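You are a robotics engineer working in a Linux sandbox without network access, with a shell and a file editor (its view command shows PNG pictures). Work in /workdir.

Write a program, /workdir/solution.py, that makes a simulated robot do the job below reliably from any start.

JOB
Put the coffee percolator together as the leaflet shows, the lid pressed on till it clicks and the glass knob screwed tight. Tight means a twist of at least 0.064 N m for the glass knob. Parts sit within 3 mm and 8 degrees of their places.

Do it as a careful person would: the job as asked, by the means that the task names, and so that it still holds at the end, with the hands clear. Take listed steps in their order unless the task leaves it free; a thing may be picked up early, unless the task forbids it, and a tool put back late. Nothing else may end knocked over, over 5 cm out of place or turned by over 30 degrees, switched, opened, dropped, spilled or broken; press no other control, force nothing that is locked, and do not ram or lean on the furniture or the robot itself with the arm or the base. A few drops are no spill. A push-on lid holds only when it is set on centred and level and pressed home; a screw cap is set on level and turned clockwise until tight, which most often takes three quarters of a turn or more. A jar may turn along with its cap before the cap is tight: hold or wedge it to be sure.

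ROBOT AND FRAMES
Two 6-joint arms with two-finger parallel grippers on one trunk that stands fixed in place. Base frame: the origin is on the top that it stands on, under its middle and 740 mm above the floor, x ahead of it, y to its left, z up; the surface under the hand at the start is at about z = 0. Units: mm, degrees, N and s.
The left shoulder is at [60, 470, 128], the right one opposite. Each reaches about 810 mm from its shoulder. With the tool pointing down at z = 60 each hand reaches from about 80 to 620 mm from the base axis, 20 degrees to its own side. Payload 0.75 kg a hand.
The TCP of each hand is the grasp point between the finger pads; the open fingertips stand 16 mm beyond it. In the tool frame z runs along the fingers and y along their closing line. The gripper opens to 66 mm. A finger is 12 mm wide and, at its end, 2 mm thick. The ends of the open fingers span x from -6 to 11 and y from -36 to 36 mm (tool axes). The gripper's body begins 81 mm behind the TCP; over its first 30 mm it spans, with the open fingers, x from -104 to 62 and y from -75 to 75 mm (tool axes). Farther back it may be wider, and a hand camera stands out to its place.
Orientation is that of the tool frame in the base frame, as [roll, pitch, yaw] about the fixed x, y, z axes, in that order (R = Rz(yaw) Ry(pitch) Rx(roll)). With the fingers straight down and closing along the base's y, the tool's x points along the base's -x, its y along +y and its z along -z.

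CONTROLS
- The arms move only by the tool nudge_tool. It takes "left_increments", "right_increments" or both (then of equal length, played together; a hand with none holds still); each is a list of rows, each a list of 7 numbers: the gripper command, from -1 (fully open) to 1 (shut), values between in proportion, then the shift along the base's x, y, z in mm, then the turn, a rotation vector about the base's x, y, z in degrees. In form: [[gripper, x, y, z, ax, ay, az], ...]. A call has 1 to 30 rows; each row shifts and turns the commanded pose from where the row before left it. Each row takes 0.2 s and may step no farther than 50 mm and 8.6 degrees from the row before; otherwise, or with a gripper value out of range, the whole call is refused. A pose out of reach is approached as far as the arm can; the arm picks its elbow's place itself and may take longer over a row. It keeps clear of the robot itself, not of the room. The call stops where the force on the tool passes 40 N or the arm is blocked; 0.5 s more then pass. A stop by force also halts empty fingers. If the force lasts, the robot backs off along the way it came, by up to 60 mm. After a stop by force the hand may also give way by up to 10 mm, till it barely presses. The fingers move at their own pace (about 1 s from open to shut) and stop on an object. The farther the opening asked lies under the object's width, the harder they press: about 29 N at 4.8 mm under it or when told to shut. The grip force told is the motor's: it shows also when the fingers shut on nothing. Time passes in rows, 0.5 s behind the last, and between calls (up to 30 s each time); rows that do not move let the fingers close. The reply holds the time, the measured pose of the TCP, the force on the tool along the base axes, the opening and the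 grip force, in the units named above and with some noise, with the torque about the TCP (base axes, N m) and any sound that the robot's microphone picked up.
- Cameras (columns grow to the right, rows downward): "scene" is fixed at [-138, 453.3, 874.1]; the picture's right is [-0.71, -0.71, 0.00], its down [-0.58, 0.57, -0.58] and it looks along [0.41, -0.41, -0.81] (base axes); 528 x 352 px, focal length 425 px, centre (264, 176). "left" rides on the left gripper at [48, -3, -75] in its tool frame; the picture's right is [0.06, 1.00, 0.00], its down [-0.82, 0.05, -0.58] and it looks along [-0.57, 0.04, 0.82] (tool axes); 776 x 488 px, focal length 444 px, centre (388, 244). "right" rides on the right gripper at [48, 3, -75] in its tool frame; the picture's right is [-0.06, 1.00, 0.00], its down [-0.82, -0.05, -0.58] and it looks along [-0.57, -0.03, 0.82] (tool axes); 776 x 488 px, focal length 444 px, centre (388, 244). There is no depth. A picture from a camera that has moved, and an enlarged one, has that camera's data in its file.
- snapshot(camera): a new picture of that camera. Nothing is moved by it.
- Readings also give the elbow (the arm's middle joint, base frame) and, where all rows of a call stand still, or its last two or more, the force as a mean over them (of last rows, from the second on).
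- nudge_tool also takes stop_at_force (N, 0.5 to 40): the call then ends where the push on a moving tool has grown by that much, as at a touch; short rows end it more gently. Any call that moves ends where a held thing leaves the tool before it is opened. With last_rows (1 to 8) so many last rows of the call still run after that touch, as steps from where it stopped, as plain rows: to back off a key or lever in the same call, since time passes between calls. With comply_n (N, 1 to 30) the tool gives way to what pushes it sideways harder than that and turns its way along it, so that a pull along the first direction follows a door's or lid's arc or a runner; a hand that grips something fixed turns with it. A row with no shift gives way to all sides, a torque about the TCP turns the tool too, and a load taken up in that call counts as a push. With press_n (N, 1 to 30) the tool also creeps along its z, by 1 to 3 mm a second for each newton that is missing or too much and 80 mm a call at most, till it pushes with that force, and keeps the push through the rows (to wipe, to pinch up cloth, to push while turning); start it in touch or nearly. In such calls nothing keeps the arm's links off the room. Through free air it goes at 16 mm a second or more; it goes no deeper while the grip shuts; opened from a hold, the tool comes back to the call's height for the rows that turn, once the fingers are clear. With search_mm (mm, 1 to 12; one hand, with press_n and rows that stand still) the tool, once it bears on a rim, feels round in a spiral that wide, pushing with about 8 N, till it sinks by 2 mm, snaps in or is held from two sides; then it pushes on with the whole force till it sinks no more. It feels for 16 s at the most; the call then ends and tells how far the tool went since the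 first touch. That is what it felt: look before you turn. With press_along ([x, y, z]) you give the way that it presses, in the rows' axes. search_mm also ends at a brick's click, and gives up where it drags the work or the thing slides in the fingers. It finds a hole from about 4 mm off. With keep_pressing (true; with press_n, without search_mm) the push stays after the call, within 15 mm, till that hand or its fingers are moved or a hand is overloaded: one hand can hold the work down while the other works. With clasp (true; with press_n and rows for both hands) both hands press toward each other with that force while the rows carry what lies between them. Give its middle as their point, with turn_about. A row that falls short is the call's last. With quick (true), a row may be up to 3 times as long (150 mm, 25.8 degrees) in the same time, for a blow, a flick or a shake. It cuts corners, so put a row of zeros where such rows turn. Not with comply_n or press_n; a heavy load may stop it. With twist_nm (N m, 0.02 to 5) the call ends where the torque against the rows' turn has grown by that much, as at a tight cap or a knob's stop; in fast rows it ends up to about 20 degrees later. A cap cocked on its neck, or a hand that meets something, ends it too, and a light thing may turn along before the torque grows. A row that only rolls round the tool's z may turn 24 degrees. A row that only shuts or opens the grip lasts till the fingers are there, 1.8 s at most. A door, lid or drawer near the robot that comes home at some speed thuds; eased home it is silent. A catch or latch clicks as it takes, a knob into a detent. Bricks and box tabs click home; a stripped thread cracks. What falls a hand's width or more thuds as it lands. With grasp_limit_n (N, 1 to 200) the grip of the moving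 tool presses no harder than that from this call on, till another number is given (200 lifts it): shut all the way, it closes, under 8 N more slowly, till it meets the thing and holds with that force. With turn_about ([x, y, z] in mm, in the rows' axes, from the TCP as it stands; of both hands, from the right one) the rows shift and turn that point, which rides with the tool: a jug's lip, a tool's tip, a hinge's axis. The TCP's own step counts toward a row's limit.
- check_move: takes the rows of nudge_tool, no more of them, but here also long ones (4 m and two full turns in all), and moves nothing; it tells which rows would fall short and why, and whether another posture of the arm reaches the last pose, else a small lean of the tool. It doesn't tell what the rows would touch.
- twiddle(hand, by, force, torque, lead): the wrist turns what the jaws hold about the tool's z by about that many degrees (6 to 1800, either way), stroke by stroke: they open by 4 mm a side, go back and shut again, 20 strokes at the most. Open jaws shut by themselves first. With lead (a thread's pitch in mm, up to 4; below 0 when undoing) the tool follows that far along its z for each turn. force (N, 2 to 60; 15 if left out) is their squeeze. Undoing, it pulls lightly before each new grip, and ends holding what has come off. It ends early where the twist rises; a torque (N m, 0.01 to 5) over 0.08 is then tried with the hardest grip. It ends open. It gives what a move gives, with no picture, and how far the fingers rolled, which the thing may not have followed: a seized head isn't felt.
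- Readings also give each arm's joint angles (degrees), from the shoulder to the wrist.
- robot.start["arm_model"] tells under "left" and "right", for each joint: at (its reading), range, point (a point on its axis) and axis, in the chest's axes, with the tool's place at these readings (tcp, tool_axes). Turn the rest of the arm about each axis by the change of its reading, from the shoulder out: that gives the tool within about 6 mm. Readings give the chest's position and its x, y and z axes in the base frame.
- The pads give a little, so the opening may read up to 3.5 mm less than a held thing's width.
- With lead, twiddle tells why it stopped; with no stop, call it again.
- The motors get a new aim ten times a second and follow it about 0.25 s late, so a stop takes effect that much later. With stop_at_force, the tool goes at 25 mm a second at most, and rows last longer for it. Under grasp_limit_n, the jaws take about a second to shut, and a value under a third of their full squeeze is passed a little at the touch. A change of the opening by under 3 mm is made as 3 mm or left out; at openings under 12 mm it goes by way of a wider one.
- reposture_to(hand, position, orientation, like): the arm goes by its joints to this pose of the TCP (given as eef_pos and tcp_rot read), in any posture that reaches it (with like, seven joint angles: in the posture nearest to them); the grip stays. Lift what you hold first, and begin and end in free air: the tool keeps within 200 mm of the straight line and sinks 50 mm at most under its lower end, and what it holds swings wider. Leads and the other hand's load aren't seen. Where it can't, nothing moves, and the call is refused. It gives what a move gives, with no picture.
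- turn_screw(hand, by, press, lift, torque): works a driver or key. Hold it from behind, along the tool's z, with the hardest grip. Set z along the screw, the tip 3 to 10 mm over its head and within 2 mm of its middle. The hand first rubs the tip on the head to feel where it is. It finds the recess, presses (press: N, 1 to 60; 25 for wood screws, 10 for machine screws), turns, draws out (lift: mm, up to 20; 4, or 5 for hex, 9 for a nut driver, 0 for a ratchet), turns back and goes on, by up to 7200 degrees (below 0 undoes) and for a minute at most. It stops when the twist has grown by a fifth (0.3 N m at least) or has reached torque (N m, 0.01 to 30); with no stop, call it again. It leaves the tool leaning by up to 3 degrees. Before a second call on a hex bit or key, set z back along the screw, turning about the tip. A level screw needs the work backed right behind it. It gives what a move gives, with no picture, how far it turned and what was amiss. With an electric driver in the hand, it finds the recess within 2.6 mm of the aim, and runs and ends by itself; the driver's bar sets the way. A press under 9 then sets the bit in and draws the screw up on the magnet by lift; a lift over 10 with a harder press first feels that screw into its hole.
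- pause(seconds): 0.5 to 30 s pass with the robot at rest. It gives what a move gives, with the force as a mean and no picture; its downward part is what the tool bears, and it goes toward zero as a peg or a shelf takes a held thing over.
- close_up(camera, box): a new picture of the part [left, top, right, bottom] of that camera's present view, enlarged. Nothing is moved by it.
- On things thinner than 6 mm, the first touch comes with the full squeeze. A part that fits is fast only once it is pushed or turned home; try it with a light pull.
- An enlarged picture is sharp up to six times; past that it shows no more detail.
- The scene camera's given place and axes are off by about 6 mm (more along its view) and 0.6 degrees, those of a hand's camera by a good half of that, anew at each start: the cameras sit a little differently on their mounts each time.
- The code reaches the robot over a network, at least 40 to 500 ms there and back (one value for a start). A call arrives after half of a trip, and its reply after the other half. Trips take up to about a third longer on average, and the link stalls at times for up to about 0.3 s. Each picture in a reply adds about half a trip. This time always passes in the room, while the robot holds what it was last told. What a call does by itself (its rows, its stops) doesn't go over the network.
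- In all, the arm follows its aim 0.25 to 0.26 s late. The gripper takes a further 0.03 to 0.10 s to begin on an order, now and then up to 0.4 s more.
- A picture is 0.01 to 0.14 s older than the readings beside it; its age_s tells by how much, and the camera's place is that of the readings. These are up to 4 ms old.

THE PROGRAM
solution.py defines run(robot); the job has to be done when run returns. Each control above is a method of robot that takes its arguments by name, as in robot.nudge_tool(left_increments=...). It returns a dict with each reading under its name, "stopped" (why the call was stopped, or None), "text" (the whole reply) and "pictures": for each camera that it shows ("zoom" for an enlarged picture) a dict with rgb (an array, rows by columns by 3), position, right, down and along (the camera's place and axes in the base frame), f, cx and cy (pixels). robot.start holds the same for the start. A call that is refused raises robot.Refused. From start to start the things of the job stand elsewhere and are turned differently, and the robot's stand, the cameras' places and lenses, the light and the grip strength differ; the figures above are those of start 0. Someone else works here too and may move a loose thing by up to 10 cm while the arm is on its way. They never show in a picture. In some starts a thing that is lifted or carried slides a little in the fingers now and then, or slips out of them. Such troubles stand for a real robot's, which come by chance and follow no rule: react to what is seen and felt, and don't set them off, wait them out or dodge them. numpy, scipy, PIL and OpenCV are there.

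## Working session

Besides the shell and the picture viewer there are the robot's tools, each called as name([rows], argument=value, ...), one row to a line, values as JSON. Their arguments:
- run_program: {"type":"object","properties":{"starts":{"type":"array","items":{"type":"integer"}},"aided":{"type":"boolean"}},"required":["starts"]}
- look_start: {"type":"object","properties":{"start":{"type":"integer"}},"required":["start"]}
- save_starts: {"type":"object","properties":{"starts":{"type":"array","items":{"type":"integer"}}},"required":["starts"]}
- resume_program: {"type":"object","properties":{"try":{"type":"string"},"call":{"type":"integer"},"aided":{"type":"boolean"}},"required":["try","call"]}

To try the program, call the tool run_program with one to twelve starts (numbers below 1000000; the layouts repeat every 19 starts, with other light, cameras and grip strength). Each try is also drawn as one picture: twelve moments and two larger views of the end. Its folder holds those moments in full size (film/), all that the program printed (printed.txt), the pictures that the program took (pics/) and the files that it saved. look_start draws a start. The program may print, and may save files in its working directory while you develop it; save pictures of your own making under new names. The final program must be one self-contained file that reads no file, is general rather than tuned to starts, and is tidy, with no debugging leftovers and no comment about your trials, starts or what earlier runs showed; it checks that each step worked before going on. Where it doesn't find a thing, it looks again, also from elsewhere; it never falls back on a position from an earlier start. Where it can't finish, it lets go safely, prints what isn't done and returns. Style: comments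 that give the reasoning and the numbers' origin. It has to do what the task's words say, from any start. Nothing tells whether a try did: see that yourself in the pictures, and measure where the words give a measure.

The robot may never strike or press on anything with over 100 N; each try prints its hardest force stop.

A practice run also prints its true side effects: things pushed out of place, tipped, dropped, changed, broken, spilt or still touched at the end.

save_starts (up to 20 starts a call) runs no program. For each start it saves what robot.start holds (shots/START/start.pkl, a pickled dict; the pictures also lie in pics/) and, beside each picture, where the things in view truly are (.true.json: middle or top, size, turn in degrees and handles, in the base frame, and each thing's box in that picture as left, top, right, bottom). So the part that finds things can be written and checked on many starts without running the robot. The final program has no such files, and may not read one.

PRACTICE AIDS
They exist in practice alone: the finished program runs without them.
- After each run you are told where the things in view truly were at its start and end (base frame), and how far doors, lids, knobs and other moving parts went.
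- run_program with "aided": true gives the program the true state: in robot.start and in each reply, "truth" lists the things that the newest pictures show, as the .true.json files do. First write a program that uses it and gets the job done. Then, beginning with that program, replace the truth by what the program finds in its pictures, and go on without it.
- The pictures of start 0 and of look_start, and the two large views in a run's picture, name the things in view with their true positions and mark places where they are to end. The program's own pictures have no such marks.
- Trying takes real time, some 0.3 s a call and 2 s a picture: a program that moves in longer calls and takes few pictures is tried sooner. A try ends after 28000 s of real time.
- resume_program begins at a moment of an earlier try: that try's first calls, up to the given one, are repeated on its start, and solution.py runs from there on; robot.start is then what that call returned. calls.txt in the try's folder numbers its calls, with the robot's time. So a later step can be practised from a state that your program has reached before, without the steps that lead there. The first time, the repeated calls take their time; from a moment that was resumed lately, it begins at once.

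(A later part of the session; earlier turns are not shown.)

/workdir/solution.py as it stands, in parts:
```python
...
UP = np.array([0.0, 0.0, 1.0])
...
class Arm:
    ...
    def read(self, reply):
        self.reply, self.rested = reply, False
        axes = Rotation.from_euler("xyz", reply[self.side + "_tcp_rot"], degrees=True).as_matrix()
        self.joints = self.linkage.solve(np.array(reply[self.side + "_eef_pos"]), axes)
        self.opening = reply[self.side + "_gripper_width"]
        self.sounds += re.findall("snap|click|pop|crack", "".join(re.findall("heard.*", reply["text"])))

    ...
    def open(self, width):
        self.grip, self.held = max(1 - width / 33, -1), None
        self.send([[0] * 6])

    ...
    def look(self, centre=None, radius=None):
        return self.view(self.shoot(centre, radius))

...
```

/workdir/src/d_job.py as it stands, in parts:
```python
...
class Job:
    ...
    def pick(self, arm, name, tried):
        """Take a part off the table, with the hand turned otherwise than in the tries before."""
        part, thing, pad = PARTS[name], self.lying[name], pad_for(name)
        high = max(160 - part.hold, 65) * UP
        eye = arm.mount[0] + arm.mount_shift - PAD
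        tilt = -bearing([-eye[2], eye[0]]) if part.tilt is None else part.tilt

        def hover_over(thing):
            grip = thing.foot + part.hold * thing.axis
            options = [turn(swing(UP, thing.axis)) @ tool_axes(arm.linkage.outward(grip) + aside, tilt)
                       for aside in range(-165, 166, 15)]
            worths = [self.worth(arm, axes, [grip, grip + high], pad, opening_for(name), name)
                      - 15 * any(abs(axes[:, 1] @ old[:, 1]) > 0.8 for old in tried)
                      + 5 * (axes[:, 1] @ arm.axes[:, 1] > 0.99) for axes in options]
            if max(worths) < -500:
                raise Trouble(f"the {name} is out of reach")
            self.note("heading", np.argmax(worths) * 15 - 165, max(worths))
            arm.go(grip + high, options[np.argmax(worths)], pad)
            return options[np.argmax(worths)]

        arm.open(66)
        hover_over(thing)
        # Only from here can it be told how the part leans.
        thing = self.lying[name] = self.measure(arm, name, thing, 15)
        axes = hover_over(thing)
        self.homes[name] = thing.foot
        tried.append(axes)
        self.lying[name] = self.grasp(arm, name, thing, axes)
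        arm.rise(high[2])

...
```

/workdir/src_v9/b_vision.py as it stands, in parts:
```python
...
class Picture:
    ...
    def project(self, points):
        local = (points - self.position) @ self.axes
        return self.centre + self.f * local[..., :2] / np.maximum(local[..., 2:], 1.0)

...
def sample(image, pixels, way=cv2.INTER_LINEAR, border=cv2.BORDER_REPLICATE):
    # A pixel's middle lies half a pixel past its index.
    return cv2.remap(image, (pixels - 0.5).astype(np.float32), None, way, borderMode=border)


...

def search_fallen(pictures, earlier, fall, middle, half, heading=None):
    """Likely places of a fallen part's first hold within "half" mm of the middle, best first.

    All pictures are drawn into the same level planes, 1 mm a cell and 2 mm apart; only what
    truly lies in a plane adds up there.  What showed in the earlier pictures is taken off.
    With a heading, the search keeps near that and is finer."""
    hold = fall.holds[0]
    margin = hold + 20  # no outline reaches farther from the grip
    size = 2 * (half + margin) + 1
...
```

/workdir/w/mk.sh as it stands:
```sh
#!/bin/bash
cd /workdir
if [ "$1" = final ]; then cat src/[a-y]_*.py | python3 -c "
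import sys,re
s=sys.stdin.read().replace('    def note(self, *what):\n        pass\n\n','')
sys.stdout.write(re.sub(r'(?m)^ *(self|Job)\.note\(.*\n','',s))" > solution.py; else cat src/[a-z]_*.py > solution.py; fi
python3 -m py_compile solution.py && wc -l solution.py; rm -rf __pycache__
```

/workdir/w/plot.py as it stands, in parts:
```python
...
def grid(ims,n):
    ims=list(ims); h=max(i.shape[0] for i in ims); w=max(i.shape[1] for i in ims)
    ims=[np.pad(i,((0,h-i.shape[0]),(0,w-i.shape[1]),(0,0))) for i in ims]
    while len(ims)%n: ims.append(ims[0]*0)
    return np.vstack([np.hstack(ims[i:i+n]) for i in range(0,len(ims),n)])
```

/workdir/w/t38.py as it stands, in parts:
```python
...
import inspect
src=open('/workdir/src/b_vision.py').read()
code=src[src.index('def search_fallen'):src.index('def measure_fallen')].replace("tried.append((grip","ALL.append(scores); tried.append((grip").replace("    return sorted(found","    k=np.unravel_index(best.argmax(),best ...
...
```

View /workdir/w/a.png

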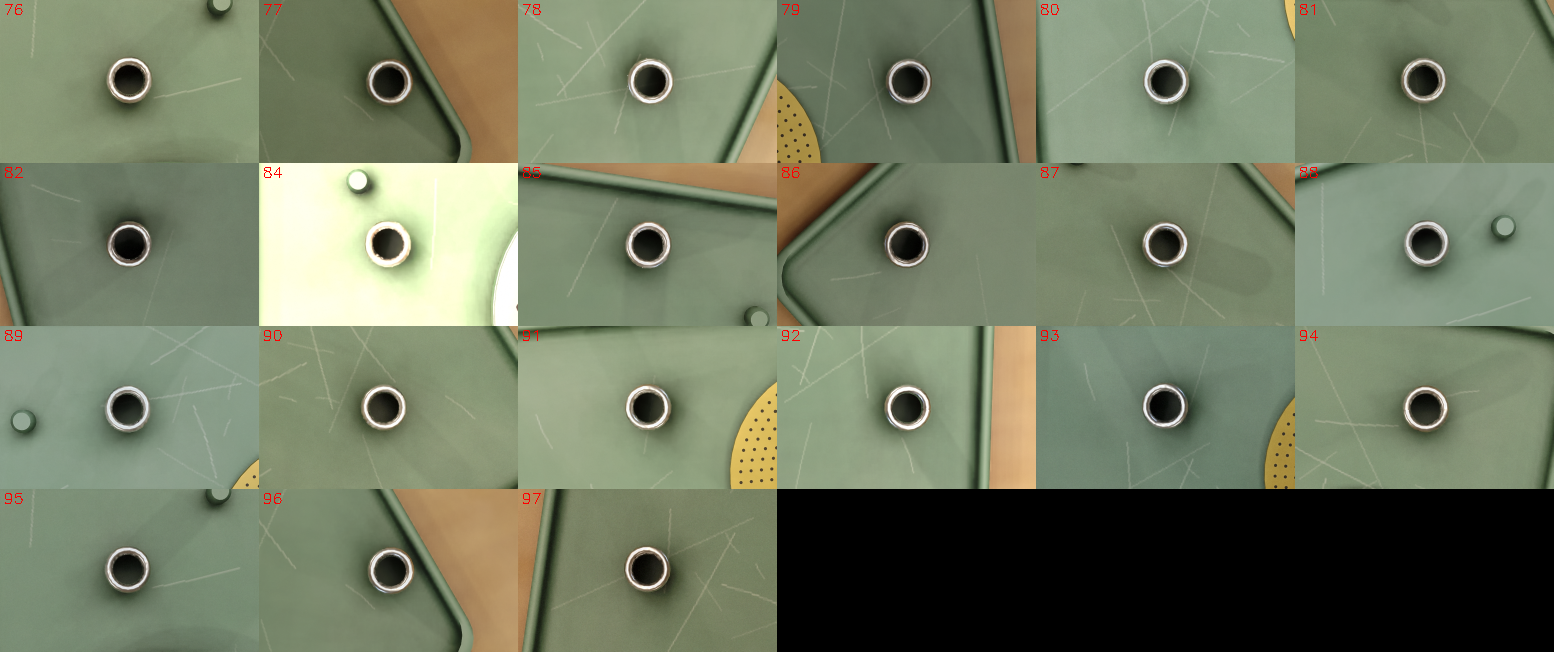

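```bash
cd /workdir; python3 - <<'E'
p='src/b_vision.py'
s=open(p).read()
old='''def search_fallen(pictures'''
new='''def clutter(picture, foot, closing):
    """How much lies where the open fingers would stand beside the spring, closing that way.

    Under a finger's end a bare tray varies by up to 15 grey levels, a rim or a peg by 20 to 50."""
    patch = np.arange(11, 19)[:, None, None] * closing + np.arange(-7, 8)[:, None] * np.cross(UP, closing)
    colours = [sample(picture.rgb, picture.project(foot + 7 * UP + side * patch)) for side in (-1, 1)]
    return max(np.std(colours, axis=(1, 2)).max() - 15, 0)


def search_fallen(pictures'''
assert s.count(old)==1
open(p,'w').write(s.replace(old,new))
p='src/d_job.py'
s=open(p).read()
for old,new in [('def hover_over(thing):','def hover_over(thing, floor=None):'),
('''                      + 5 * (axes[:, 1] @ arm.axes''','''                      - (0.6 * clutter(floor, thing.foot, axes[:, 1]) if floor else 0)
                      + 5 * (axes[:, 1] @ arm.axes'''),
('''        axes = hover_over(thing)
''','''        # Only for the spring do the fingers go lower than the tray's rim.
        axes = hover_over(thing, arm.look(thing.foot, 26) if name == "spring" else None)
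''')]:
    assert s.count(old)==1
    s=s.replace(old,new)
open(p,'w').write(s)
E
w/mk.sh final; awk 'length>120' solution.py | wc -l; python3 -c "print([(s,s%19) for s in range(99,125)])"
```

```text
1509 solution.py
0
[(99, 4), (100, 5), (101, 6), (102, 7), (103, 8), (104, 9), (105, 10), (106, 11), (107, 12), (108, 13), (109, 14), (110, 15), (111, 16), (112, 17), (113, 18), (114, 0), (115, 1), (116, 2), (117, 3), (118, 4), (119, 5), (120, 6), (121, 7), (122, 8), (123, 9), (124, 10)]
```

```bash
cd /workdir; sed -i "s/# Only for the spring do the fingers go lower than the tray's rim./# Only beside the spring do the fingers come down to the tray itself./" src/d_job.py; w/mk.sh final; cp -r src src_v10; cp solution.py w/final_047.py
```

```text
1509 solution.py
```

run_program(starts=[103,104,109,110,111,112,113,114,115,116,117,134])

```text
start 103: the program ran to its end; ended at 1065 s after 507 calls; force stops 0; side effects: none; picture: runs/047_start103/film.png
truly, at the start (base frame, mm): percolator pot middle [308.0, -41.0, 68.0], turned 50.0 degrees; pump stem middle [387.0, 159.0, 73.0], turned -93.0 degrees; coil spring middle [317.0, 167.0, 13.0], turned -150.0 degrees; coffee basket middle [197.0, -264.0, 26.0], turned -169.0 degrees; mesh filter middle [231.0, 248.0, 13.0], turned -93.0 degrees; water spreader middle [341.0, 249.0, 15.0], turned -93.0 degrees; percolator lid middle [338.0, -277.0, 21.0], turned -86.0 degrees; glass knob middle [261.0, -393.0, 18.0], turned 7.0 degrees; pump tray middle [304.0, 212.0, 7.0], turned -93.0 degrees; basket tray middle [276.0, -281.0, 6.0], turned -86.0 degrees; percolator leaflet middle [568.0, 57.0, 133.0], turned -91.0 degrees
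truly, at the end (base frame, mm): percolator pot middle [307.0, -38.0, 68.0], turned 46.0 degrees; pump stem middle [303.0, -44.0, 72.0], turned -121.0 degrees; coffee basket middle [304.0, -43.0, 93.0], turned 88.0 degrees; mesh filter middle [304.0, -44.0, 83.0], turned 12.0 degrees; water spreader middle [303.0, -44.0, 119.0], turned 5.0 degrees; percolator lid middle [302.0, -43.0, 143.0], turned 160.0 degrees; glass knob middle [302.0, -43.0, 169.0], turned 98.0 degrees; basket tray middle [276.0, -281.0, 6.0], turned -86.0 degrees; pump tray middle [304.0, 212.0, 7.0], turned -93.0 degrees
With the spreader: the spreader is not where it was.
The percolator is put together, the lid clicked home and the knob tight.

start 104: the program ran to its end; ended at 877 s after 481 calls; force stops 0; side effects: none; picture: runs/047_start104/film.png
truly, at the start (base frame, mm): percolator pot middle [170.0, 14.0, 68.0], turned -102.0 degrees; pump stem middle [348.0, 209.0, 73.0], turned -86.0 degrees; coil spring middle [300.0, 182.0, 13.0], turned -19.0 degrees; coffee basket middle [169.0, -204.0, 26.0], turned -88.0 degrees; mesh filter middle [192.0, 209.0, 13.0], turned 90.0 degrees; water spreader middle [292.0, 293.0, 15.0], turned -86.0 degrees; percolator lid middle [305.0, -231.0, 21.0], turned -88.0 degrees; glass knob middle [204.0, -306.0, 21.0], turned -61.0 degrees; pump tray middle [260.0, 253.0, 7.0], turned -86.0 degrees; basket tray middle [243.0, -233.0, 6.0], turned -88.0 degrees; percolator leaflet middle [530.0, 35.0, 133.0], turned -86.0 degrees
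truly, at the end (base frame, mm): percolator pot middle [168.0, 17.0, 68.0], turned -106.0 degrees; coffee basket middle [171.0, 22.0, 93.0], turned -137.0 degrees; water spreader middle [171.0, 22.0, 119.0], turned 94.0 degrees; percolator lid middle [170.0, 23.0, 143.0], turned 74.0 degrees; glass knob middle [170.0, 23.0, 169.0], turned -13.0 degrees; basket tray middle [243.0, -233.0, 6.0], turned -88.0 degrees; pump tray middle [260.0, 253.0, 7.0], turned -86.0 degrees
With the basket: the basket is not where it was.
The percolator is put together, the lid clicked home and the knob tight.

start 109: the program ran to its end; ended at 849 s after 496 calls; force stops 0; side effects: none; picture: runs/047_start109/film.png
truly, at the start (base frame, mm): percolator pot middle [210.0, -47.0, 68.0], turned -23.0 degrees; pump stem middle [283.0, 167.0, 73.0], turned -74.0 degrees; coil spring middle [119.0, 125.0, 13.0], turned -75.0 degrees; coffee basket middle [122.0, -238.0, 26.0], turned -90.0 degrees; mesh filter middle [92.0, 212.0, 13.0], turned 14.0 degrees; water spreader middle [211.0, 238.0, 15.0], turned -74.0 degrees; percolator lid middle [274.0, -252.0, 21.0], turned -10.0 degrees; glass knob middle [145.0, -332.0, 21.0], turned 11.0 degrees; percolator leaflet middle [466.0, -40.0, 133.0], turned -87.0 degrees; pump tray middle [188.0, 192.0, 7.0], turned -74.0 degrees; basket tray middle [195.0, -270.0, 6.0], turned -90.0 degrees
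truly, at the end (base frame, mm): percolator pot middle [207.0, -43.0, 68.0], turned -32.0 degrees; pump stem middle [201.0, -41.0, 72.0], turned -105.0 degrees; coffee basket middle [201.0, -40.0, 93.0], turned -18.0 degrees; mesh filter middle [201.0, -40.0, 83.0], turned 104.0 degrees; water spreader middle [201.0, -40.0, 119.0], turned -34.0 degrees; percolator lid middle [201.0, -40.0, 143.0], turned 6.0 degrees; glass knob middle [201.0, -40.0, 169.0], turned -3.0 degrees; basket tray middle [195.0, -270.0, 6.0], turned -90.0 degrees; pump tray middle [188.0, 192.0, 7.0], turned -74.0 degrees; percolator leaflet middle [466.0, -40.0, 133.0], turned -87.0 degrees
With the spreader: the spreader is not where it was.
The percolator is put together, the lid clicked home and the knob tight.

start 110: the program ran to its end; ended at 1080 s after 491 calls; force stops 0; side effects: none; picture: runs/047_start110/film.png
truly, at the start (base frame, mm): percolator pot middle [281.0, -35.0, 68.0], turned -119.0 degrees; pump stem middle [381.0, 167.0, 73.0], turned -87.0 degrees; coffee basket middle [238.0, -237.0, 26.0], turned -91.0 degrees; mesh filter middle [218.0, 241.0, 13.0], turned -87.0 degrees; water spreader middle [327.0, 253.0, 15.0], turned -87.0 degrees; percolator lid middle [372.0, -271.0, 21.0], turned -91.0 degrees; glass knob middle [378.0, -382.0, 18.0], turned -156.0 degrees; pump tray middle [294.0, 213.0, 7.0], turned -87.0 degrees; percolator leaflet middle [562.0, -78.0, 133.0], turned -89.0 degrees; basket tray middle [310.0, -270.0, 6.0], turned -91.0 degrees
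truly, at the end (base frame, mm): percolator pot middle [280.0, -35.0, 68.0], turned -122.0 degrees; pump stem middle [285.0, -29.0, 72.0], turned -113.0 degrees; coffee basket middle [285.0, -29.0, 93.0], turned -138.0 degrees; water spreader middle [285.0, -29.0, 119.0], turned 146.0 degrees; percolator lid middle [284.0, -30.0, 143.0], turned -63.0 degrees; glass knob middle [284.0, -30.0, 169.0], turned 32.0 degrees; pump tray middle [294.0, 213.0, 7.0], turned -87.0 degrees; basket tray middle [310.0, -270.0, 6.0], turned -91.0 degrees
With the basket: the right arm was stopped: stopped in row 7 (right hand): the held thing left the tool; the commanded pose is now the measured one.
The percolator is put together, the lid clicked home and the knob tight.

start 111: the program ran to its end; ended at 766 s after 459 calls; force stops 0; side effects: none; picture: runs/047_start111/film.png
truly, at the start (base frame, mm): percolator pot middle [227.0, 14.0, 68.0], turned -151.0 degrees; pump stem middle [326.0, 198.0, 73.0], turned -98.0 degrees; coil spring middle [158.0, 203.0, 13.0], turned -102.0 degrees; coffee basket middle [141.0, -232.0, 26.0], turned 32.0 degrees; mesh filter middle [178.0, 301.0, 13.0], turned -98.0 degrees; water spreader middle [288.0, 292.0, 15.0], turned -98.0 degrees; percolator lid middle [276.0, -214.0, 21.0], turned -91.0 degrees; glass knob middle [199.0, -339.0, 16.0], turned 34.0 degrees; basket tray middle [214.0, -213.0, 6.0], turned -91.0 degrees; percolator leaflet middle [535.0, 42.0, 133.0], turned -84.0 degrees; pump tray middle [248.0, 259.0, 7.0], turned -98.0 degrees
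truly, at the end (base frame, mm): percolator pot middle [223.0, 18.0, 68.0], turned -159.0 degrees; coffee basket middle [229.0, 20.0, 93.0], turned -69.0 degrees; water spreader middle [229.0, 20.0, 119.0], turned -92.0 degrees; percolator lid middle [229.0, 21.0, 143.0], turned 160.0 degrees; glass knob middle [229.0, 21.0, 169.0], turned 48.0 degrees; basket tray middle [214.0, -213.0, 6.0], turned -91.0 degrees; pump tray middle [248.0, 259.0, 7.0], turned -98.0 degrees
The percolator is put together, the lid clicked home and the knob tight.

start 112: the program ran to its end; ended at 1352 s after 738 calls; force stops 0; side effects: none; picture: runs/047_start112/film.png
truly, at the start (base frame, mm): percolator pot middle [255.0, 7.0, 68.0], turned -55.0 degrees; pump stem middle [333.0, 214.0, 73.0], turned -98.0 degrees; coil spring middle [159.0, 247.0, 13.0], turned -35.0 degrees; coffee basket middle [189.0, -199.0, 26.0], turned -90.0 degrees; mesh filter middle [187.0, 318.0, 13.0], turned -98.0 degrees; water spreader middle [296.0, 308.0, 15.0], turned -98.0 degrees; percolator lid middle [324.0, -233.0, 21.0], turned -90.0 degrees; glass knob middle [179.0, -306.0, 21.0], turned -162.0 degrees; percolator leaflet middle [529.0, -25.0, 133.0], turned -86.0 degrees; pump tray middle [256.0, 276.0, 7.0], turned -98.0 degrees; basket tray middle [262.0, -232.0, 6.0], turned -90.0 degrees
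truly, at the end (base frame, mm): percolator pot middle [178.0, 61.0, 68.0], turned -58.0 degrees; pump stem middle [175.0, 66.0, 72.0], turned -22.0 degrees; coffee basket middle [176.0, 66.0, 93.0], turned 175.0 degrees; water spreader middle [175.0, 66.0, 119.0], turned -81.0 degrees; percolator lid middle [175.0, 67.0, 143.0], turned -57.0 degrees; glass knob middle [175.0, 67.0, 169.0], turned -119.0 degrees; basket tray middle [262.0, -232.0, 6.0], turned -90.0 degrees; pump tray middle [256.0, 276.0, 7.0], turned -98.0 degrees
With the stem: the left arm was stopped: stopped in row 5 (left hand): the held thing left the tool; the commanded pose is now the measured one.
The stem has fallen over.
The stem has fallen over.
With the stem: the place for the stem is not where it was.
The percolator is put together, the lid clicked home and the knob tight.

start 113: the program ran to its end; ended at 795 s after 451 calls; force stops 0; side effects: none; picture: runs/047_start113/film.png
truly, at the start (base frame, mm): percolator pot middle [266.0, -58.0, 68.0], turned -20.0 degrees; pump stem middle [387.0, 179.0, 73.0], turned -96.0 degrees; coil spring middle [215.0, 187.0, 13.0], turned 5.0 degrees; coffee basket middle [198.0, -263.0, 26.0], turned 19.0 degrees; mesh filter middle [236.0, 254.0, 13.0], turned 69.0 degrees; water spreader middle [347.0, 272.0, 15.0], turned -96.0 degrees; percolator lid middle [353.0, -265.0, 21.0], turned 73.0 degrees; glass knob middle [329.0, -381.0, 18.0], turned -171.0 degrees; pump tray middle [308.0, 238.0, 7.0], turned -96.0 degrees; basket tray middle [278.0, -267.0, 6.0], turned -93.0 degrees; percolator leaflet middle [578.0, -59.0, 133.0], turned -91.0 degrees
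truly, at the end (base frame, mm): percolator pot middle [263.0, -56.0, 68.0], turned -26.0 degrees; pump stem middle [257.0, -54.0, 72.0], turned -130.0 degrees; coffee basket middle [258.0, -54.0, 93.0], turned -85.0 degrees; water spreader middle [257.0, -54.0, 119.0], turned 100.0 degrees; percolator lid middle [257.0, -53.0, 143.0], turned 95.0 degrees; glass knob middle [257.0, -53.0, 169.0], turned -44.0 degrees; basket tray middle [278.0, -267.0, 6.0], turned -93.0 degrees; pump tray middle [308.0, 238.0, 7.0], turned -96.0 degrees
The percolator is put together, the lid clicked home and the knob tight.

start 114: the program ran to its end; ended at 884 s after 447 calls; force stops 0; side effects: none; picture: runs/047_start114/film.png
truly, at the start (base frame, mm): percolator pot middle [200.0, 15.0, 68.0], turned -92.0 degrees; pump stem middle [349.0, 201.0, 73.0], turned -91.0 degrees; coil spring middle [294.0, 213.0, 13.0], turned 109.0 degrees; coffee basket middle [169.0, -176.0, 26.0], turned -34.0 degrees; mesh filter middle [184.0, 244.0, 13.0], turned -84.0 degrees; water spreader middle [300.0, 289.0, 15.0], turned -91.0 degrees; percolator lid middle [307.0, -220.0, 21.0], turned -90.0 degrees; glass knob middle [174.0, -338.0, 16.0], turned -144.0 degrees; basket tray middle [245.0, -220.0, 6.0], turned -90.0 degrees; percolator leaflet middle [531.0, 12.0, 133.0], turned -94.0 degrees; pump tray middle [264.0, 252.0, 7.0], turned -91.0 degrees
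truly, at the end (base frame, mm): percolator pot middle [196.0, 20.0, 68.0], turned -100.0 degrees; pump stem middle [197.0, 25.0, 72.0], turned 96.0 degrees; coffee basket middle [197.0, 25.0, 93.0], turned -126.0 degrees; water spreader middle [197.0, 26.0, 119.0], turned 137.0 degrees; percolator lid middle [198.0, 26.0, 143.0], turned 170.0 degrees; glass knob middle [198.0, 26.0, 169.0], turned -148.0 degrees; basket tray middle [245.0, -220.0, 6.0], turned -90.0 degrees; pump tray middle [264.0, 252.0, 7.0], turned -91.0 degrees
The percolator is put together, the lid clicked home and the knob tight.

start 115: the program ran to its end; ended at 923 s after 509 calls; force stops 0; side effects: none; picture: runs/047_start115/film.png
truly, at the start (base frame, mm): percolator pot middle [229.0, -33.0, 68.0], turned -33.0 degrees; pump stem middle [339.0, 175.0, 73.0], turned -85.0 degrees; coil spring middle [162.0, 127.0, 13.0], turned -2.0 degrees; coffee basket middle [172.0, -238.0, 26.0], turned -90.0 degrees; mesh filter middle [156.0, 250.0, 13.0], turned -158.0 degrees; water spreader middle [281.0, 258.0, 15.0], turned -85.0 degrees; percolator lid middle [319.0, -235.0, 21.0], turned 47.0 degrees; glass knob middle [180.0, -389.0, 16.0], turned -99.0 degrees; percolator leaflet middle [523.0, -54.0, 133.0], turned -92.0 degrees; pump tray middle [250.0, 217.0, 7.0], turned -85.0 degrees; basket tray middle [245.0, -270.0, 6.0], turned -90.0 degrees
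truly, at the end (base frame, mm): percolator pot middle [225.0, -29.0, 68.0], turned -44.0 degrees; pump stem middle [220.0, -25.0, 72.0], turned -118.0 degrees; coffee basket middle [220.0, -25.0, 93.0], turned 162.0 degrees; water spreader middle [220.0, -25.0, 119.0], turned 120.0 degrees; percolator lid middle [220.0, -24.0, 143.0], turned 63.0 degrees; glass knob middle [220.0, -24.0, 169.0], turned -90.0 degrees; basket tray middle [245.0, -270.0, 6.0], turned -90.0 degrees; pump tray middle [252.0, 213.0, 7.0], turned -83.0 degrees
With the spring: the hand stays 6 mm off the spring.
The percolator is put together, the lid clicked home and the knob tight.

start 116: the program ran to its end; ended at 900 s after 520 calls; force stops 0; side effects: none; picture: runs/047_start116/film.png
truly, at the start (base frame, mm): percolator pot middle [274.0, -51.0, 68.0], turned 32.0 degrees; pump stem middle [393.0, 167.0, 73.0], turned -95.0 degrees; coffee basket middle [187.0, -266.0, 26.0], turned -82.0 degrees; mesh filter middle [240.0, 262.0, 13.0], turned -95.0 degrees; water spreader middle [350.0, 259.0, 15.0], turned -95.0 degrees; percolator lid middle [325.0, -278.0, 21.0], turned -82.0 degrees; pump tray middle [312.0, 224.0, 7.0], turned -95.0 degrees; percolator leaflet middle [577.0, -54.0, 133.0], turned -87.0 degrees; basket tray middle [264.0, -287.0, 6.0], turned -82.0 degrees
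truly, at the end (base frame, mm): percolator pot middle [275.0, -52.0, 68.0], turned 32.0 degrees; coffee basket middle [269.0, -56.0, 93.0], turned 179.0 degrees; water spreader middle [269.0, -56.0, 119.0], turned 112.0 degrees; percolator lid middle [269.0, -55.0, 143.0], turned 175.0 degrees; glass knob middle [269.0, -55.0, 169.0], turned -116.0 degrees; basket tray middle [264.0, -287.0, 6.0], turned -82.0 degrees; pump tray middle [312.0, 224.0, 7.0], turned -95.0 degrees
With the stem: the left arm was stopped: stopped in row 5 (left hand): the held thing left the tool; the commanded pose is now the measured one.
The percolator is put together, the lid clicked home and the knob tight.

start 117: the program ran to its end; ended at 856 s after 454 calls; force stops 0; side effects: none; picture: runs/047_start117/film.png
truly, at the start (base frame, mm): percolator pot middle [189.0, 12.0, 68.0], turned 23.0 degrees; pump stem middle [278.0, 207.0, 73.0], turned -90.0 degrees; coil spring middle [132.0, 195.0, 13.0], turned 25.0 degrees; coffee basket middle [98.0, -175.0, 26.0], turned -94.0 degrees; mesh filter middle [115.0, 267.0, 13.0], turned 171.0 degrees; water spreader middle [228.0, 295.0, 15.0], turned -90.0 degrees; percolator lid middle [228.0, -180.0, 21.0], turned -80.0 degrees; glass knob middle [154.0, -333.0, 16.0], turned 143.0 degrees; percolator leaflet middle [465.0, 143.0, 133.0], turned -87.0 degrees; basket tray middle [169.0, -212.0, 6.0], turned -94.0 degrees; pump tray middle [193.0, 257.0, 7.0], turned -90.0 degrees
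truly, at the end (base frame, mm): percolator pot middle [185.0, 14.0, 68.0], turned 13.0 degrees; coffee basket middle [179.0, 13.0, 93.0], turned -58.0 degrees; water spreader middle [178.0, 12.0, 119.0], turned 111.0 degrees; percolator lid middle [178.0, 12.0, 143.0], turned -74.0 degrees; glass knob middle [178.0, 12.0, 169.0], turned 136.0 degrees; basket tray middle [169.0, -212.0, 6.0], turned -94.0 degrees; pump tray middle [193.0, 257.0, 7.0], turned -90.0 degrees; percolator leaflet middle [465.0, 143.0, 133.0], turned -87.0 degrees
The percolator is put together, the lid clicked home and the knob tight.

start 134: the program ran to its end; ended at 1145 s after 538 calls; force stops 0; side effects: none; picture: runs/047_start134/film.png
truly, at the start (base frame, mm): percolator pot middle [229.0, -33.0, 68.0], turned -33.0 degrees; pump stem middle [339.0, 175.0, 73.0], turned -85.0 degrees; coil spring middle [162.0, 127.0, 13.0], turned -2.0 degrees; coffee basket middle [172.0, -238.0, 26.0], turned -90.0 degrees; mesh filter middle [156.0, 250.0, 13.0], turned -158.0 degrees; water spreader middle [281.0, 258.0, 15.0], turned -85.0 degrees; percolator lid middle [319.0, -235.0, 21.0], turned 47.0 degrees; glass knob middle [180.0, -389.0, 16.0], turned -99.0 degrees; pump tray middle [250.0, 217.0, 7.0], turned -85.0 degrees; percolator leaflet middle [523.0, -54.0, 133.0], turned -92.0 degrees; basket tray middle [245.0, -270.0, 6.0], turned -90.0 degrees
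truly, at the end (base frame, mm): percolator pot middle [230.0, -33.0, 68.0], turned -37.0 degrees; pump stem middle [224.0, -29.0, 72.0], turned -113.0 degrees; coffee basket middle [225.0, -30.0, 93.0], turned 161.0 degrees; mesh filter middle [225.0, -30.0, 83.0], turned -67.0 degrees; water spreader middle [224.0, -29.0, 119.0], turned -173.0 degrees; percolator lid middle [224.0, -28.0, 143.0], turned 70.0 degrees; glass knob middle [224.0, -28.0, 169.0], turned -86.0 degrees; pump tray middle [250.0, 217.0, 7.0], turned -85.0 degrees; basket tray middle [245.0, -270.0, 6.0], turned -90.0 degrees
With the spreader: the left arm was stopped: stopped in row 6 (left hand): the held thing left the tool; the commanded pose is now the measured one.
The percolator is put together, the lid clicked home and the knob tight.
```

View /workdir/runs/047_start112/film.png

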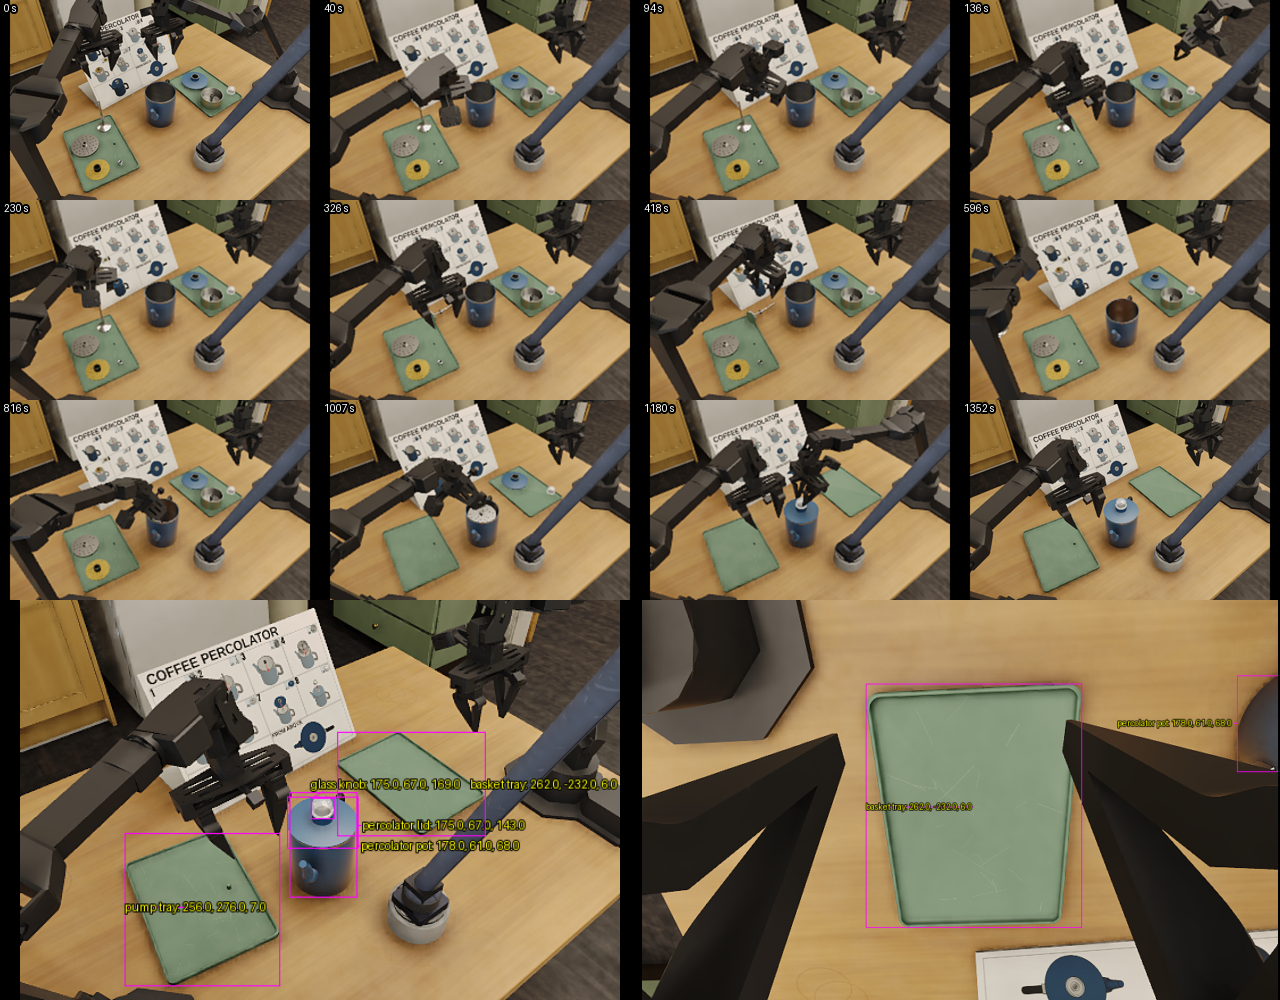

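```bash
cd /workdir; ls runs/047_start112/pics | grep png | tr '\n' ' '; echo; python3 - <<'E'
import sys,cv2,os; sys.path.insert(0,'/workdir/w')
from plot import grid
ims=[]
for r,a,b in (('115',150,245),('134',150,180)):
  d='/workdir/runs/047_start%s/pics/'%r
  fs=[f for f in sorted(os.listdir(d)) if f.endswith('zoom.png') and a<=int(f[:3])<=b]
  for f in fs:
    i=cv2.imread(d+f); cv2.putText(i,r+':'+f,(5,22),0,.7,(0,255,0),2); ims.append(cv2.resize(i,None,fx=.5,fy=.5,interpolation=cv2.INTER_AREA))
cv2.imwrite('w/c.png',grid(ims,4))
E
```

```text
000_left.png 000_right.png 000_scene.png 005_left.png 008_left.png 012_left.png 018_left.png 022_left.png 026_left.png 032_left.png 035_left.png 041_zoom.png 046_zoom.png 049_zoom.png 055_right.png 059_right.png 063_right.png 069_right.png 072_right.png 076_right.png 081_right.png 084_right.png 089_zoom.png 094_zoom.png 098_zoom.png 106_zoom.png 110_zoom.png 115_zoom.png 125_left.png 130_left.png 133_left.png 137_left.png 141_left.png 145_left.png 148_left.png 153_left.png 156_left.png 159_left.png 163_right.png 166_right.png 169_right.png 172_right.png 177_right.png 180_right.png 184_right.png 188_right.png 191_right.png 194_right.png 201_zoom.png 204_zoom.png 207_zoom.png 238_zoom.png 241_zoom.png 244_zoom.png 270_zoom.png 273_zoom.png 276_zoom.png 283_zoom.png 287_zoom.png 291_zoom.png 301_zoom.png 302_zoom.png 303_zoom.png 309_zoom.png 310_zoom.png 313_zoom.png 319_zoom.png 320_zoom.png 321_zoom.png 330_zoom.png 331_zoom.png 338_zoom.png 339_zoom.png 342_zoom.png 348_zoom.png 349_zoom.png 356_zoom.png 357_zoom.png 362_zoom.png 367_zoom.png 378_zoom.png 379_zoom.png 383_zoom.png 384_zoom.png 387_zoom.png 396_zoom.png 397_zoom.png 402_zoom.png 406_zoom.png 411_zoom.png 420_zoom.png 421_zoom.png 426_zoom.png 427_zoom.png 430_zoom.png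 443_zoom.png 444_zoom.png 449_zoom.png 453_zoom.png 458_zoom.png 467_zoom.png 468_zoom.png 476_zoom.png 477_zoom.png 480_zoom.png 489_zoom.png 490_zoom.png 496_zoom.png 500_zoom.png 505_zoom.png 513_zoom.png 514_zoom.png 517_zoom.png 518_zoom.png 521_zoom.png 532_zoom.png 533_zoom.png 539_zoom.png 543_zoom.png 550_zoom.png 563_zoom.png 564_zoom.png 570_zoom.png 571_zoom.png 574_zoom.png 584_zoom.png 585_zoom.png 590_zoom.png 594_zoom.png 600_zoom.png 612_zoom.png 613_zoom.png 614_zoom.png 615_zoom.png 616_zoom.png 617_zoom.png 618_zoom.png 619_zoom.png 627_zoom.png 628_zoom.png 629_zoom.png 630_zoom.png 631_zoom.png 632_zoom.png 633_zoom.png 634_zoom.png 637_zoom.png 638_zoom.png 642_zoom.png 643_zoom.png 644_zoom.png 645_zoom.png 646_zoom.png 647_zoom.png 648_zoom.png 649_zoom.png 652_zoom.png 653_zoom.png 654_zoom.png 655_zoom.png 656_zoom.png 657_zoom.png 658_zoom.png 659_zoom.png 660_zoom.png 661_zoom.png 664_zoom.png 665_zoom.png 685_zoom.png 686_zoom.png 692_zoom.png 702_zoom.png 719_zoom.png 720_zoom.png 724_zoom.png 734_zoom.png 750_zoom.png 751_zoom.png 755_zoom.png 765_zoom.png 789_zoom.png 790_zoom.png 
```

View /workdir/w/c.png

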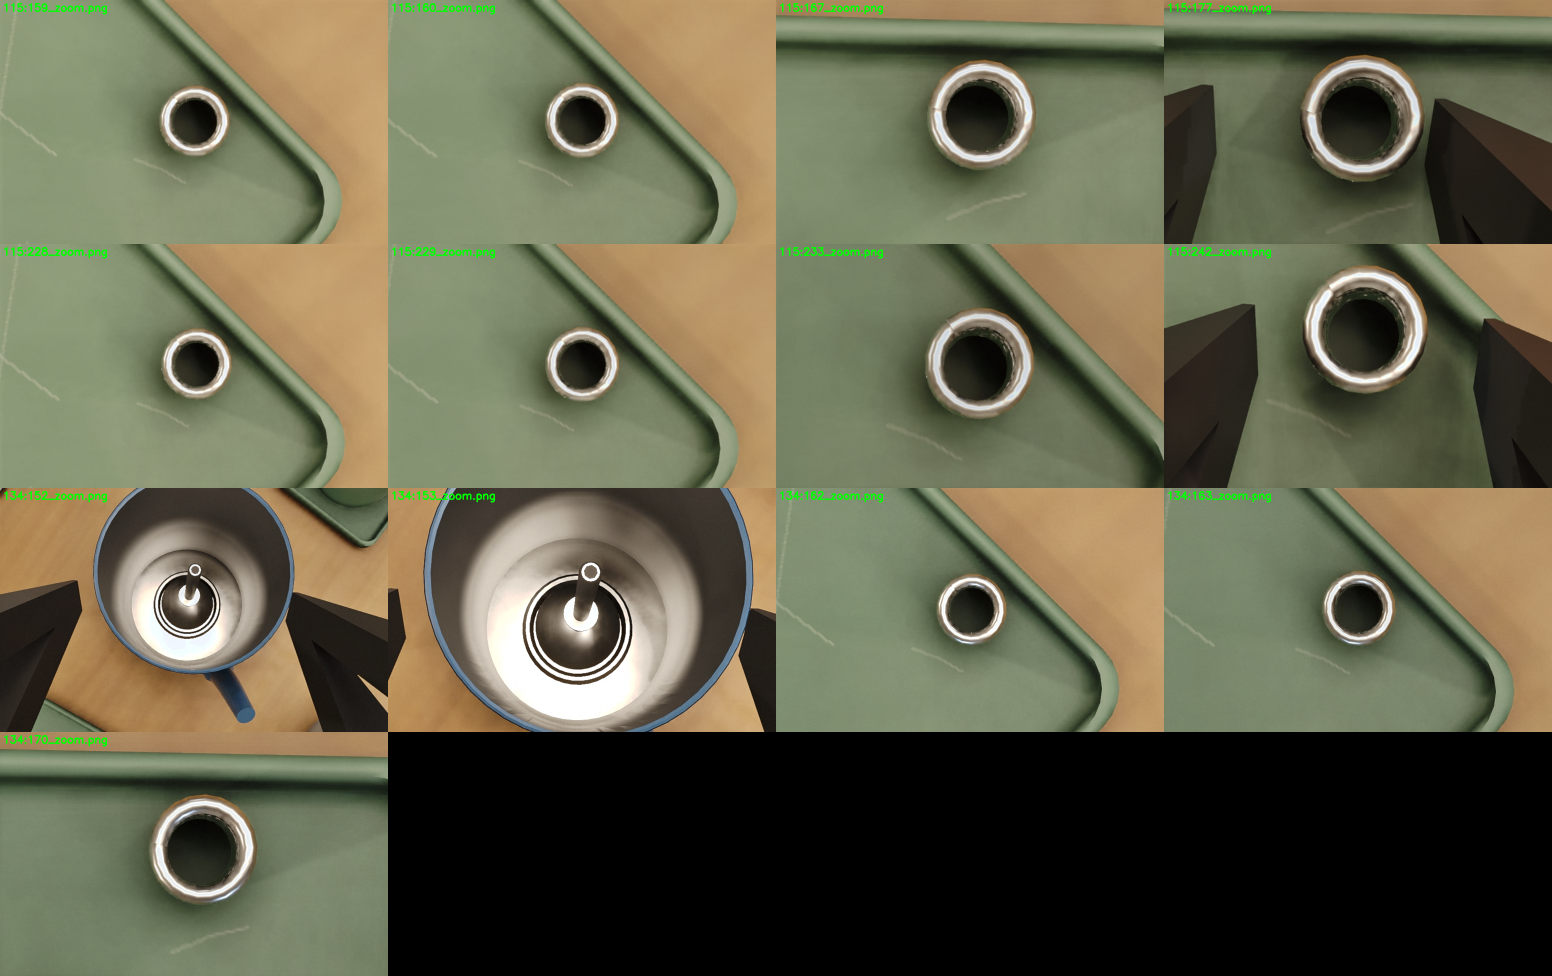

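```bash
cd /workdir; cat w/res.py; cat src/z_dev.py; sed -n 185,290p runs/047_start112/calls.txt | awk '{printf "%s:%s:%s  ",$1,$2,substr($4,1,2)}'; echo; echo; sed -n 140,175p runs/047_start115/calls.txt | awk '{printf "%s:%s:%s  ",$1,$2,substr($4,1,2)}'
```

```text
# usage: res.py RUN CALL 'code using job'
import sys,glob,base64,os,textwrap
os.system('/workdir/w/mk.sh')
f=sorted(glob.glob('/workdir/runs/%s/s%04d_*.pkl'%(sys.argv[1],int(sys.argv[2]))))[0]; print(f)
open('/workdir/solution.py','a').write("\nRESUME=(%d,%r)\ndef resumed(job):\n    L, R = job.arms\n%s\n"%(int(sys.argv[2]),base64.b64encode(open(f,'rb').read()).decode(),textwrap.indent(sys.argv[3],'    ')))


# ---- development layer
import time, pickle, traceback
np.set_printoptions(precision=2, suppress=True, linewidth=170)
DEV = dict(n=0, log=open("log.txt", "w"), tiles=[], truth={}, robot=None, recs=[])
def dlog(*a):
    print(*a, file=DEV["log"]); DEV["log"].flush()
Job.note = lambda self, *a: dlog("   ", *a)
_fit = fit
def fit(picture, edges, *a, **k):
    s = _fit(picture, edges, *a, **k)
    if hasattr(picture, "fits"): picture.fits.append((edges, s))
    return s
def flush():
    for n, pic, tag in DEV["tiles"]:
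        d = pic.rgb.astype("u1").copy()
        cs, _ = cv2.findContours(pic.free, cv2.RETR_LIST, cv2.CHAIN_APPROX_SIMPLE); cv2.drawContours(d, cs, -1, (255, 0, 255), 1)
        best = {}
        for e, s in pic.fits:
            if id(e) not in best or s.match * min(s.seen, .3) > best[id(e)][1].match * min(best[id(e)][1].seen, .3): best[id(e)] = (e, s)
        txt = tag
        for e, s in best.values():
            txt += " %.2f/%.2f" % (s.match, s.seen)
            for p in pic.project(outline(e, s.foot, s.axis, pic.position)[0]):
                if abs(p).max() < 5000: cv2.circle(d, (int((p[0] - .5) * 16), int((p[1] - .5) * 16)), 22, (255, 0, 0), -1, cv2.LINE_AA, 4)
        cv2.putText(d, "%d %s" % (n, txt), (5, 22), 0, .7, (0, 255, 0), 2)
        cv2.imwrite("d%03d.jpg" % n, d[..., ::-1], [1, 85]); dlog("      pic", n, txt)
    DEV["tiles"] = []
_look = Arm.look
def look(self, *a, **k):
    flush(); shot = self.shoot(*a, **k); pic = self.view(shot); pic.fits = []; DEV["n"] += 1
    DEV["tiles"].append((DEV["n"], pic, self.side[0] + " " + DEV.get("tag", "")))
    DEV["recs"].append(dict(n=DEV["n"], tag=DEV.get("tag", ""), side=self.side, call=DEV["robot"].calls, pos=pic.position, axes=pic.axes, f=pic.f, c=pic.centre,
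                            pose=self.linkage.pose(shot.joints), w=shot.opening, fits=pic.fits, held=self.held))
    return pic
Arm.look = look
def plain(x):
    if isinstance(x, tuple) and hasattr(x, "_fields"): return ("__nt", type(x).__name__, [plain(v) for v in x])
    if isinstance(x, (list, tuple)): return type(x)(plain(v) for v in x)
    if isinstance(x, dict): return {k: plain(v) for k, v in x.items() if k != "pictures"} if "rgb" not in x else dict(x, rgb=x["rgb"].shape)
    if isinstance(x, (Arm, Linkage, Job)): return ("__ob", type(x).__name__, {k: plain(v) for k, v in x.__dict__.items() if k != "robot"})
    return x
def unplain(x, robot):
    if isinstance(x, tuple) and len(x) == 3 and isinstance(x[0], str) and x[0] == "__nt": return globals()[x[1]](*[unplain(v, robot) for v in x[2]])
    if isinstance(x, tuple) and len(x) == 3 and isinstance(x[0], str) and x[0] == "__ob":
        o = object.__new__(globals()[x[1]]); o.__dict__.update({k: unplain(v, robot) for k, v in x[2].items()}); o.robot = robot; return o
    if isinstance(x, (list, tuple)): return type(x)(unplain(v, robot) for v in x)
    if isinstance(x, dict): return {k: unplain(v, robot) for k, v in x.items()} if "rgb" not in x else dict(x, rgb=np.zeros(x["rgb"], "u1"))
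    return x
def dump(job, nm, a):
    if nm != "survey": pickle.dump(plain(job), open("s%04d_%s_%s.pkl" % (DEV["robot"].calls, nm, "".join(x for x in a if isinstance(x, str))), "wb"))
def wrap_step(cls, nm):
    f = getattr(cls, nm)
    def g(self, *a, **k):
        flush(); dump(self, nm, a); names = [x for x in a if isinstance(x, str)]; old = DEV.get("tag", ""); DEV["tag"] = nm + " " + " ".join(names)
        dlog("==", DEV["tag"], "call", DEV["robot"].calls, "t", self.arms[0].reply["clock"], self.arms[1].reply["clock"], "cpu %.0f" % time.process_time())
        try: return f(self, *a, **k)
        except Trouble as t:
            flush(); dlog("!! ", DEV["tag"], t); raise
        finally: flush(); DEV["tag"] = old
    setattr(cls, nm, g)
for nm in ("survey", "pick", "put", "inspect", "fasten", "refind", "recover", "set_down", "rescue"):
    if hasattr(Job, nm): wrap_step(Job, nm)
_cal = Arm.calibrate
def calibrate(self):
    m = _cal(self); dlog("cal", self.side, len(self.seen), len(m), "".join(f.name[0] for f in self.seen), np.round(m, 1), self.linkage.errors, self.mount_shift); return m
Arm.calibrate = calibrate
_votes = Job.votes
def votes(self, name, *a, **k):
    v = _votes(self, name, *a, **k); dlog("votes", name, [(np.round(s.foot).tolist(), round(float(s.match), 2), s.seen) for s in v[:3]]); return v
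Job.votes = votes
_sight = Job.sight
def sight(self, arm, name, guess, *a, **k):
    s = _sight(self, arm, name, guess, *a, **k)
    dlog("    sight", name, s and (s.foot, s.foot - guess.foot, np.degrees(s.axis[:2]), round(float(s.match), 2)), "pad", arm.where(), "w", arm.opening); return s
Job.sight = sight
_ch = Job.check_hold
def check_hold(self, arm, name):
    b = self.holding(arm).foot; _ch(self, arm, name)
    if name == "stem": dlog("    stem slid", self.holding(arm).foot - b)
Job.check_hold = check_hold
_edge = Arm.edge
def edge(self, goal, point, joints, *a, **k):
    q = self.joints; m0 = goal - self.where(point); _edge(self, goal, point, joints, *a, **k)
    dlog("        edge", joints, m0, "->", goal - self.where(point), "dq", self.joints - q)
Arm.edge = edge
_follow = Arm.follow
def follow(self, path, *a, **k):
    _follow(self, path, *a, **k)
    if self.joints[2] < 45: dlog("        edge: follow want", path[-1], "miss", self.joints - path[-1], "aim-", self.aim - path[-1], "band", self.band[1:3], self.aim_known, "J", self.reply[self.side + "_joint angles"])
Arm.follow = follow
class Proxy:
    def __init__(s, r): s.r = r; s.start = r.start; s.Refused = r.Refused; s.calls = 0; s.last = r.start
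    def __getattr__(s, k):
        def f(**kw):
            s.calls += 1; r = getattr(s.r, k)(**kw)
            if "left_eef_pos" in r: s.last = r
            extra = [l for l in r["text"].split("\n") if not l.startswith(("left_", "right_", "clock", "chest", "stops so far", "right joints allow", "left joints allow")) and k not in ("snapshot", "close_up") and l.strip()]
            if extra or r.get("stopped"): dlog("  >>", s.calls, k, r.get("stopped"), " | ".join(extra)[:300])
            return r
        return f
_run = run
def run(robot):
    DEV["robot"] = Proxy(robot)
    try:
        if "RESUME" in globals():
            import base64; DEV["robot"].calls = RESUME[0]
            job = unplain(pickle.loads(base64.b64decode(RESUME[1])), DEV["robot"])
            job.missed = getattr(job, "missed", []); job.homes = getattr(job, "homes", {})
            for a in job.arms:
                a.sounds = job.sounds; a.stops = getattr(a, "stops", 0); a.taken = getattr(a, "taken", None)
                if not hasattr(a.linkage, "ranges"): a.linkage.ranges = np.array([[-173, -102, 4, -173, -103, -173], [173, 68, 176, 173, 124, 173.]])
            resumed(job)
        else: _run(DEV["robot"])
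    except Exception: dlog(traceback.format_exc()); print("CRASH", traceback.format_exc()[-150:])
    finally:
        flush(); dlog("end cpu %.0f" % time.process_time())
        for r in DEV["recs"]: r["fits"] = [([tuple(x) for x in e], tuple(s)) for e, s in r["fits"]]
        pickle.dump(DEV["recs"], open("recs.pkl", "wb"))
185:492.6:nu  186:497.4:nu  187:501.8:nu  188:503.1:nu  189:505.4:nu  190:506.4:nu  191:507.4:nu  192:508.7:nu  193:513.8:nu  194:515.0:nu  195:521.7:nu  196:528.3:nu  197:529.3:nu  198:535.3:nu  199:536.5:pa  200:536.6:cl  201:542.7:nu  202:543.9:pa  203:544.0:cl  204:550.1:nu  205:551.3:pa  206:551.4:cl  207:565.0:nu  208:571.6:nu  209:573.8:nu  210:578.2:nu  211:579.3:nu  212:580.1:nu  213:582.1:nu  214:583.1:nu  215:584.3:nu  216:589.4:nu  217:596.0:nu  218:599.8:nu  219:602.7:nu  220:604.9:nu  221:605.9:nu  222:607.1:nu  223:610.6:nu  224:611.8:nu  225:618.4:nu  226:622.4:nu  227:628.5:nu  228:629.7:pa  229:629.8:cl  230:635.9:nu  231:637.1:pa  232:637.2:cl  233:643.3:nu  234:644.5:pa  235:644.6:cl  236:651.2:nu  237:658.2:nu  238:663.5:nu  239:668.7:nu  240:669.9:pa  241:670.0:cl  242:671.2:nu  243:672.6:nu  244:673.8:pa  245:673.9:cl  246:675.3:nu  247:677.3:nu  248:678.5:pa  249:678.6:cl  250:679.8:nu  251:680.6:nu  252:681.8:nu  253:683.4:nu  254:685.5:nu  255:689.7:nu  256:694.0:nu  257:695.2:nu  258:696.5:pa  259:696.6:cl  260:696.8:cl  261:697.0:cl  262:698.5:nu  263:702.5:nu  264:708.5:nu  265:709.7:pa  266:709.8:cl  267:710.1:cl  268:712.4:nu  269:713.5:pa  270:713.6:cl  271:719.3:nu  272:720.4:nu  273:723.8:nu  274:724.8:nu  275:726.0:pa  276:726.1:cl  277:726.3:cl  278:726.5:cl  279:731.5:nu  280:732.5:nu  281:733.3:nu  282:734.1:nu  283:735.0:nu  284:735.9:nu  285:737.0:pa  286:737.1:cl  287:737.3:cl  288:738.2:nu  289:739.1:nu  290:739.9:nu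  

140:340.2:nu  141:341.4:nu  142:342.5:nu  143:343.5:nu  144:344.6:nu  145:345.8:nu  146:347.0:pa  147:347.1:cl  148:348.3:nu  149:349.5:nu  150:350.5:nu  151:351.6:nu  152:352.7:nu  153:353.7:nu  154:354.5:nu  155:360.2:nu  156:361.4:nu  157:362.6:pa  158:362.7:sn  159:368.4:nu  160:369.7:pa  161:369.8:sn  162:371.9:nu  163:373.1:pa  164:373.2:sn  165:379.4:nu  166:380.6:pa  167:380.7:sn  168:386.2:nu  169:391.7:nu  170:392.9:pa  171:393.1:sn  172:395.8:nu  173:397.0:pa  174:397.1:sn  175:403.2:nu  
```

```bash
cd /workdir; sed -n 160,186p runs/047_start112/calls.txt | awk '{printf "%s:%s:%s  ",$1,$2,substr($4,1,2)}'; echo; sed -n 120,147p runs/047_start115/calls.txt | awk '{printf "%s:%s:%s  ",$1,$2,substr($4,1,2)}'; cat > solution.py <<'E'
def run(robot):
    s = robot.start
    print({k: s[k] for k in s if k.startswith("left")})
    robot.snapshot(camera="scene")
E
```

```text
160:377.5:nu  161:378.7:pa  162:378.8:sn  163:383.5:nu  164:418.1:nu  165:422.8:nu  166:423.9:pa  167:424.1:cl  168:430.1:nu  169:431.4:pa  170:431.5:cl  171:437.6:nu  172:438.8:pa  173:438.9:cl  174:452.5:nu  175:456.9:nu  176:461.3:nu  177:462.4:nu  178:463.2:nu  179:465.4:nu  180:466.4:nu  181:467.6:nu  182:472.7:nu  183:479.3:nu  184:485.9:nu  185:492.6:nu  186:497.4:nu  
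120:281.0:pa  121:281.1:cl  122:281.4:cl  123:286.4:nu  124:291.3:nu  125:296.2:nu  126:297.0:nu  127:303.5:nu  128:310.2:nu  129:311.4:pa  130:311.5:cl  131:311.8:cl  132:318.2:nu  133:324.4:nu  134:330.7:nu  135:334.7:nu  136:335.9:pa  137:336.0:cl  138:337.4:nu  139:339.2:nu  140:340.2:nu  141:341.4:nu  142:342.5:nu  143:343.5:nu  144:344.6:nu  145:345.8:nu  146:347.0:pa  147:347.1:cl  
```

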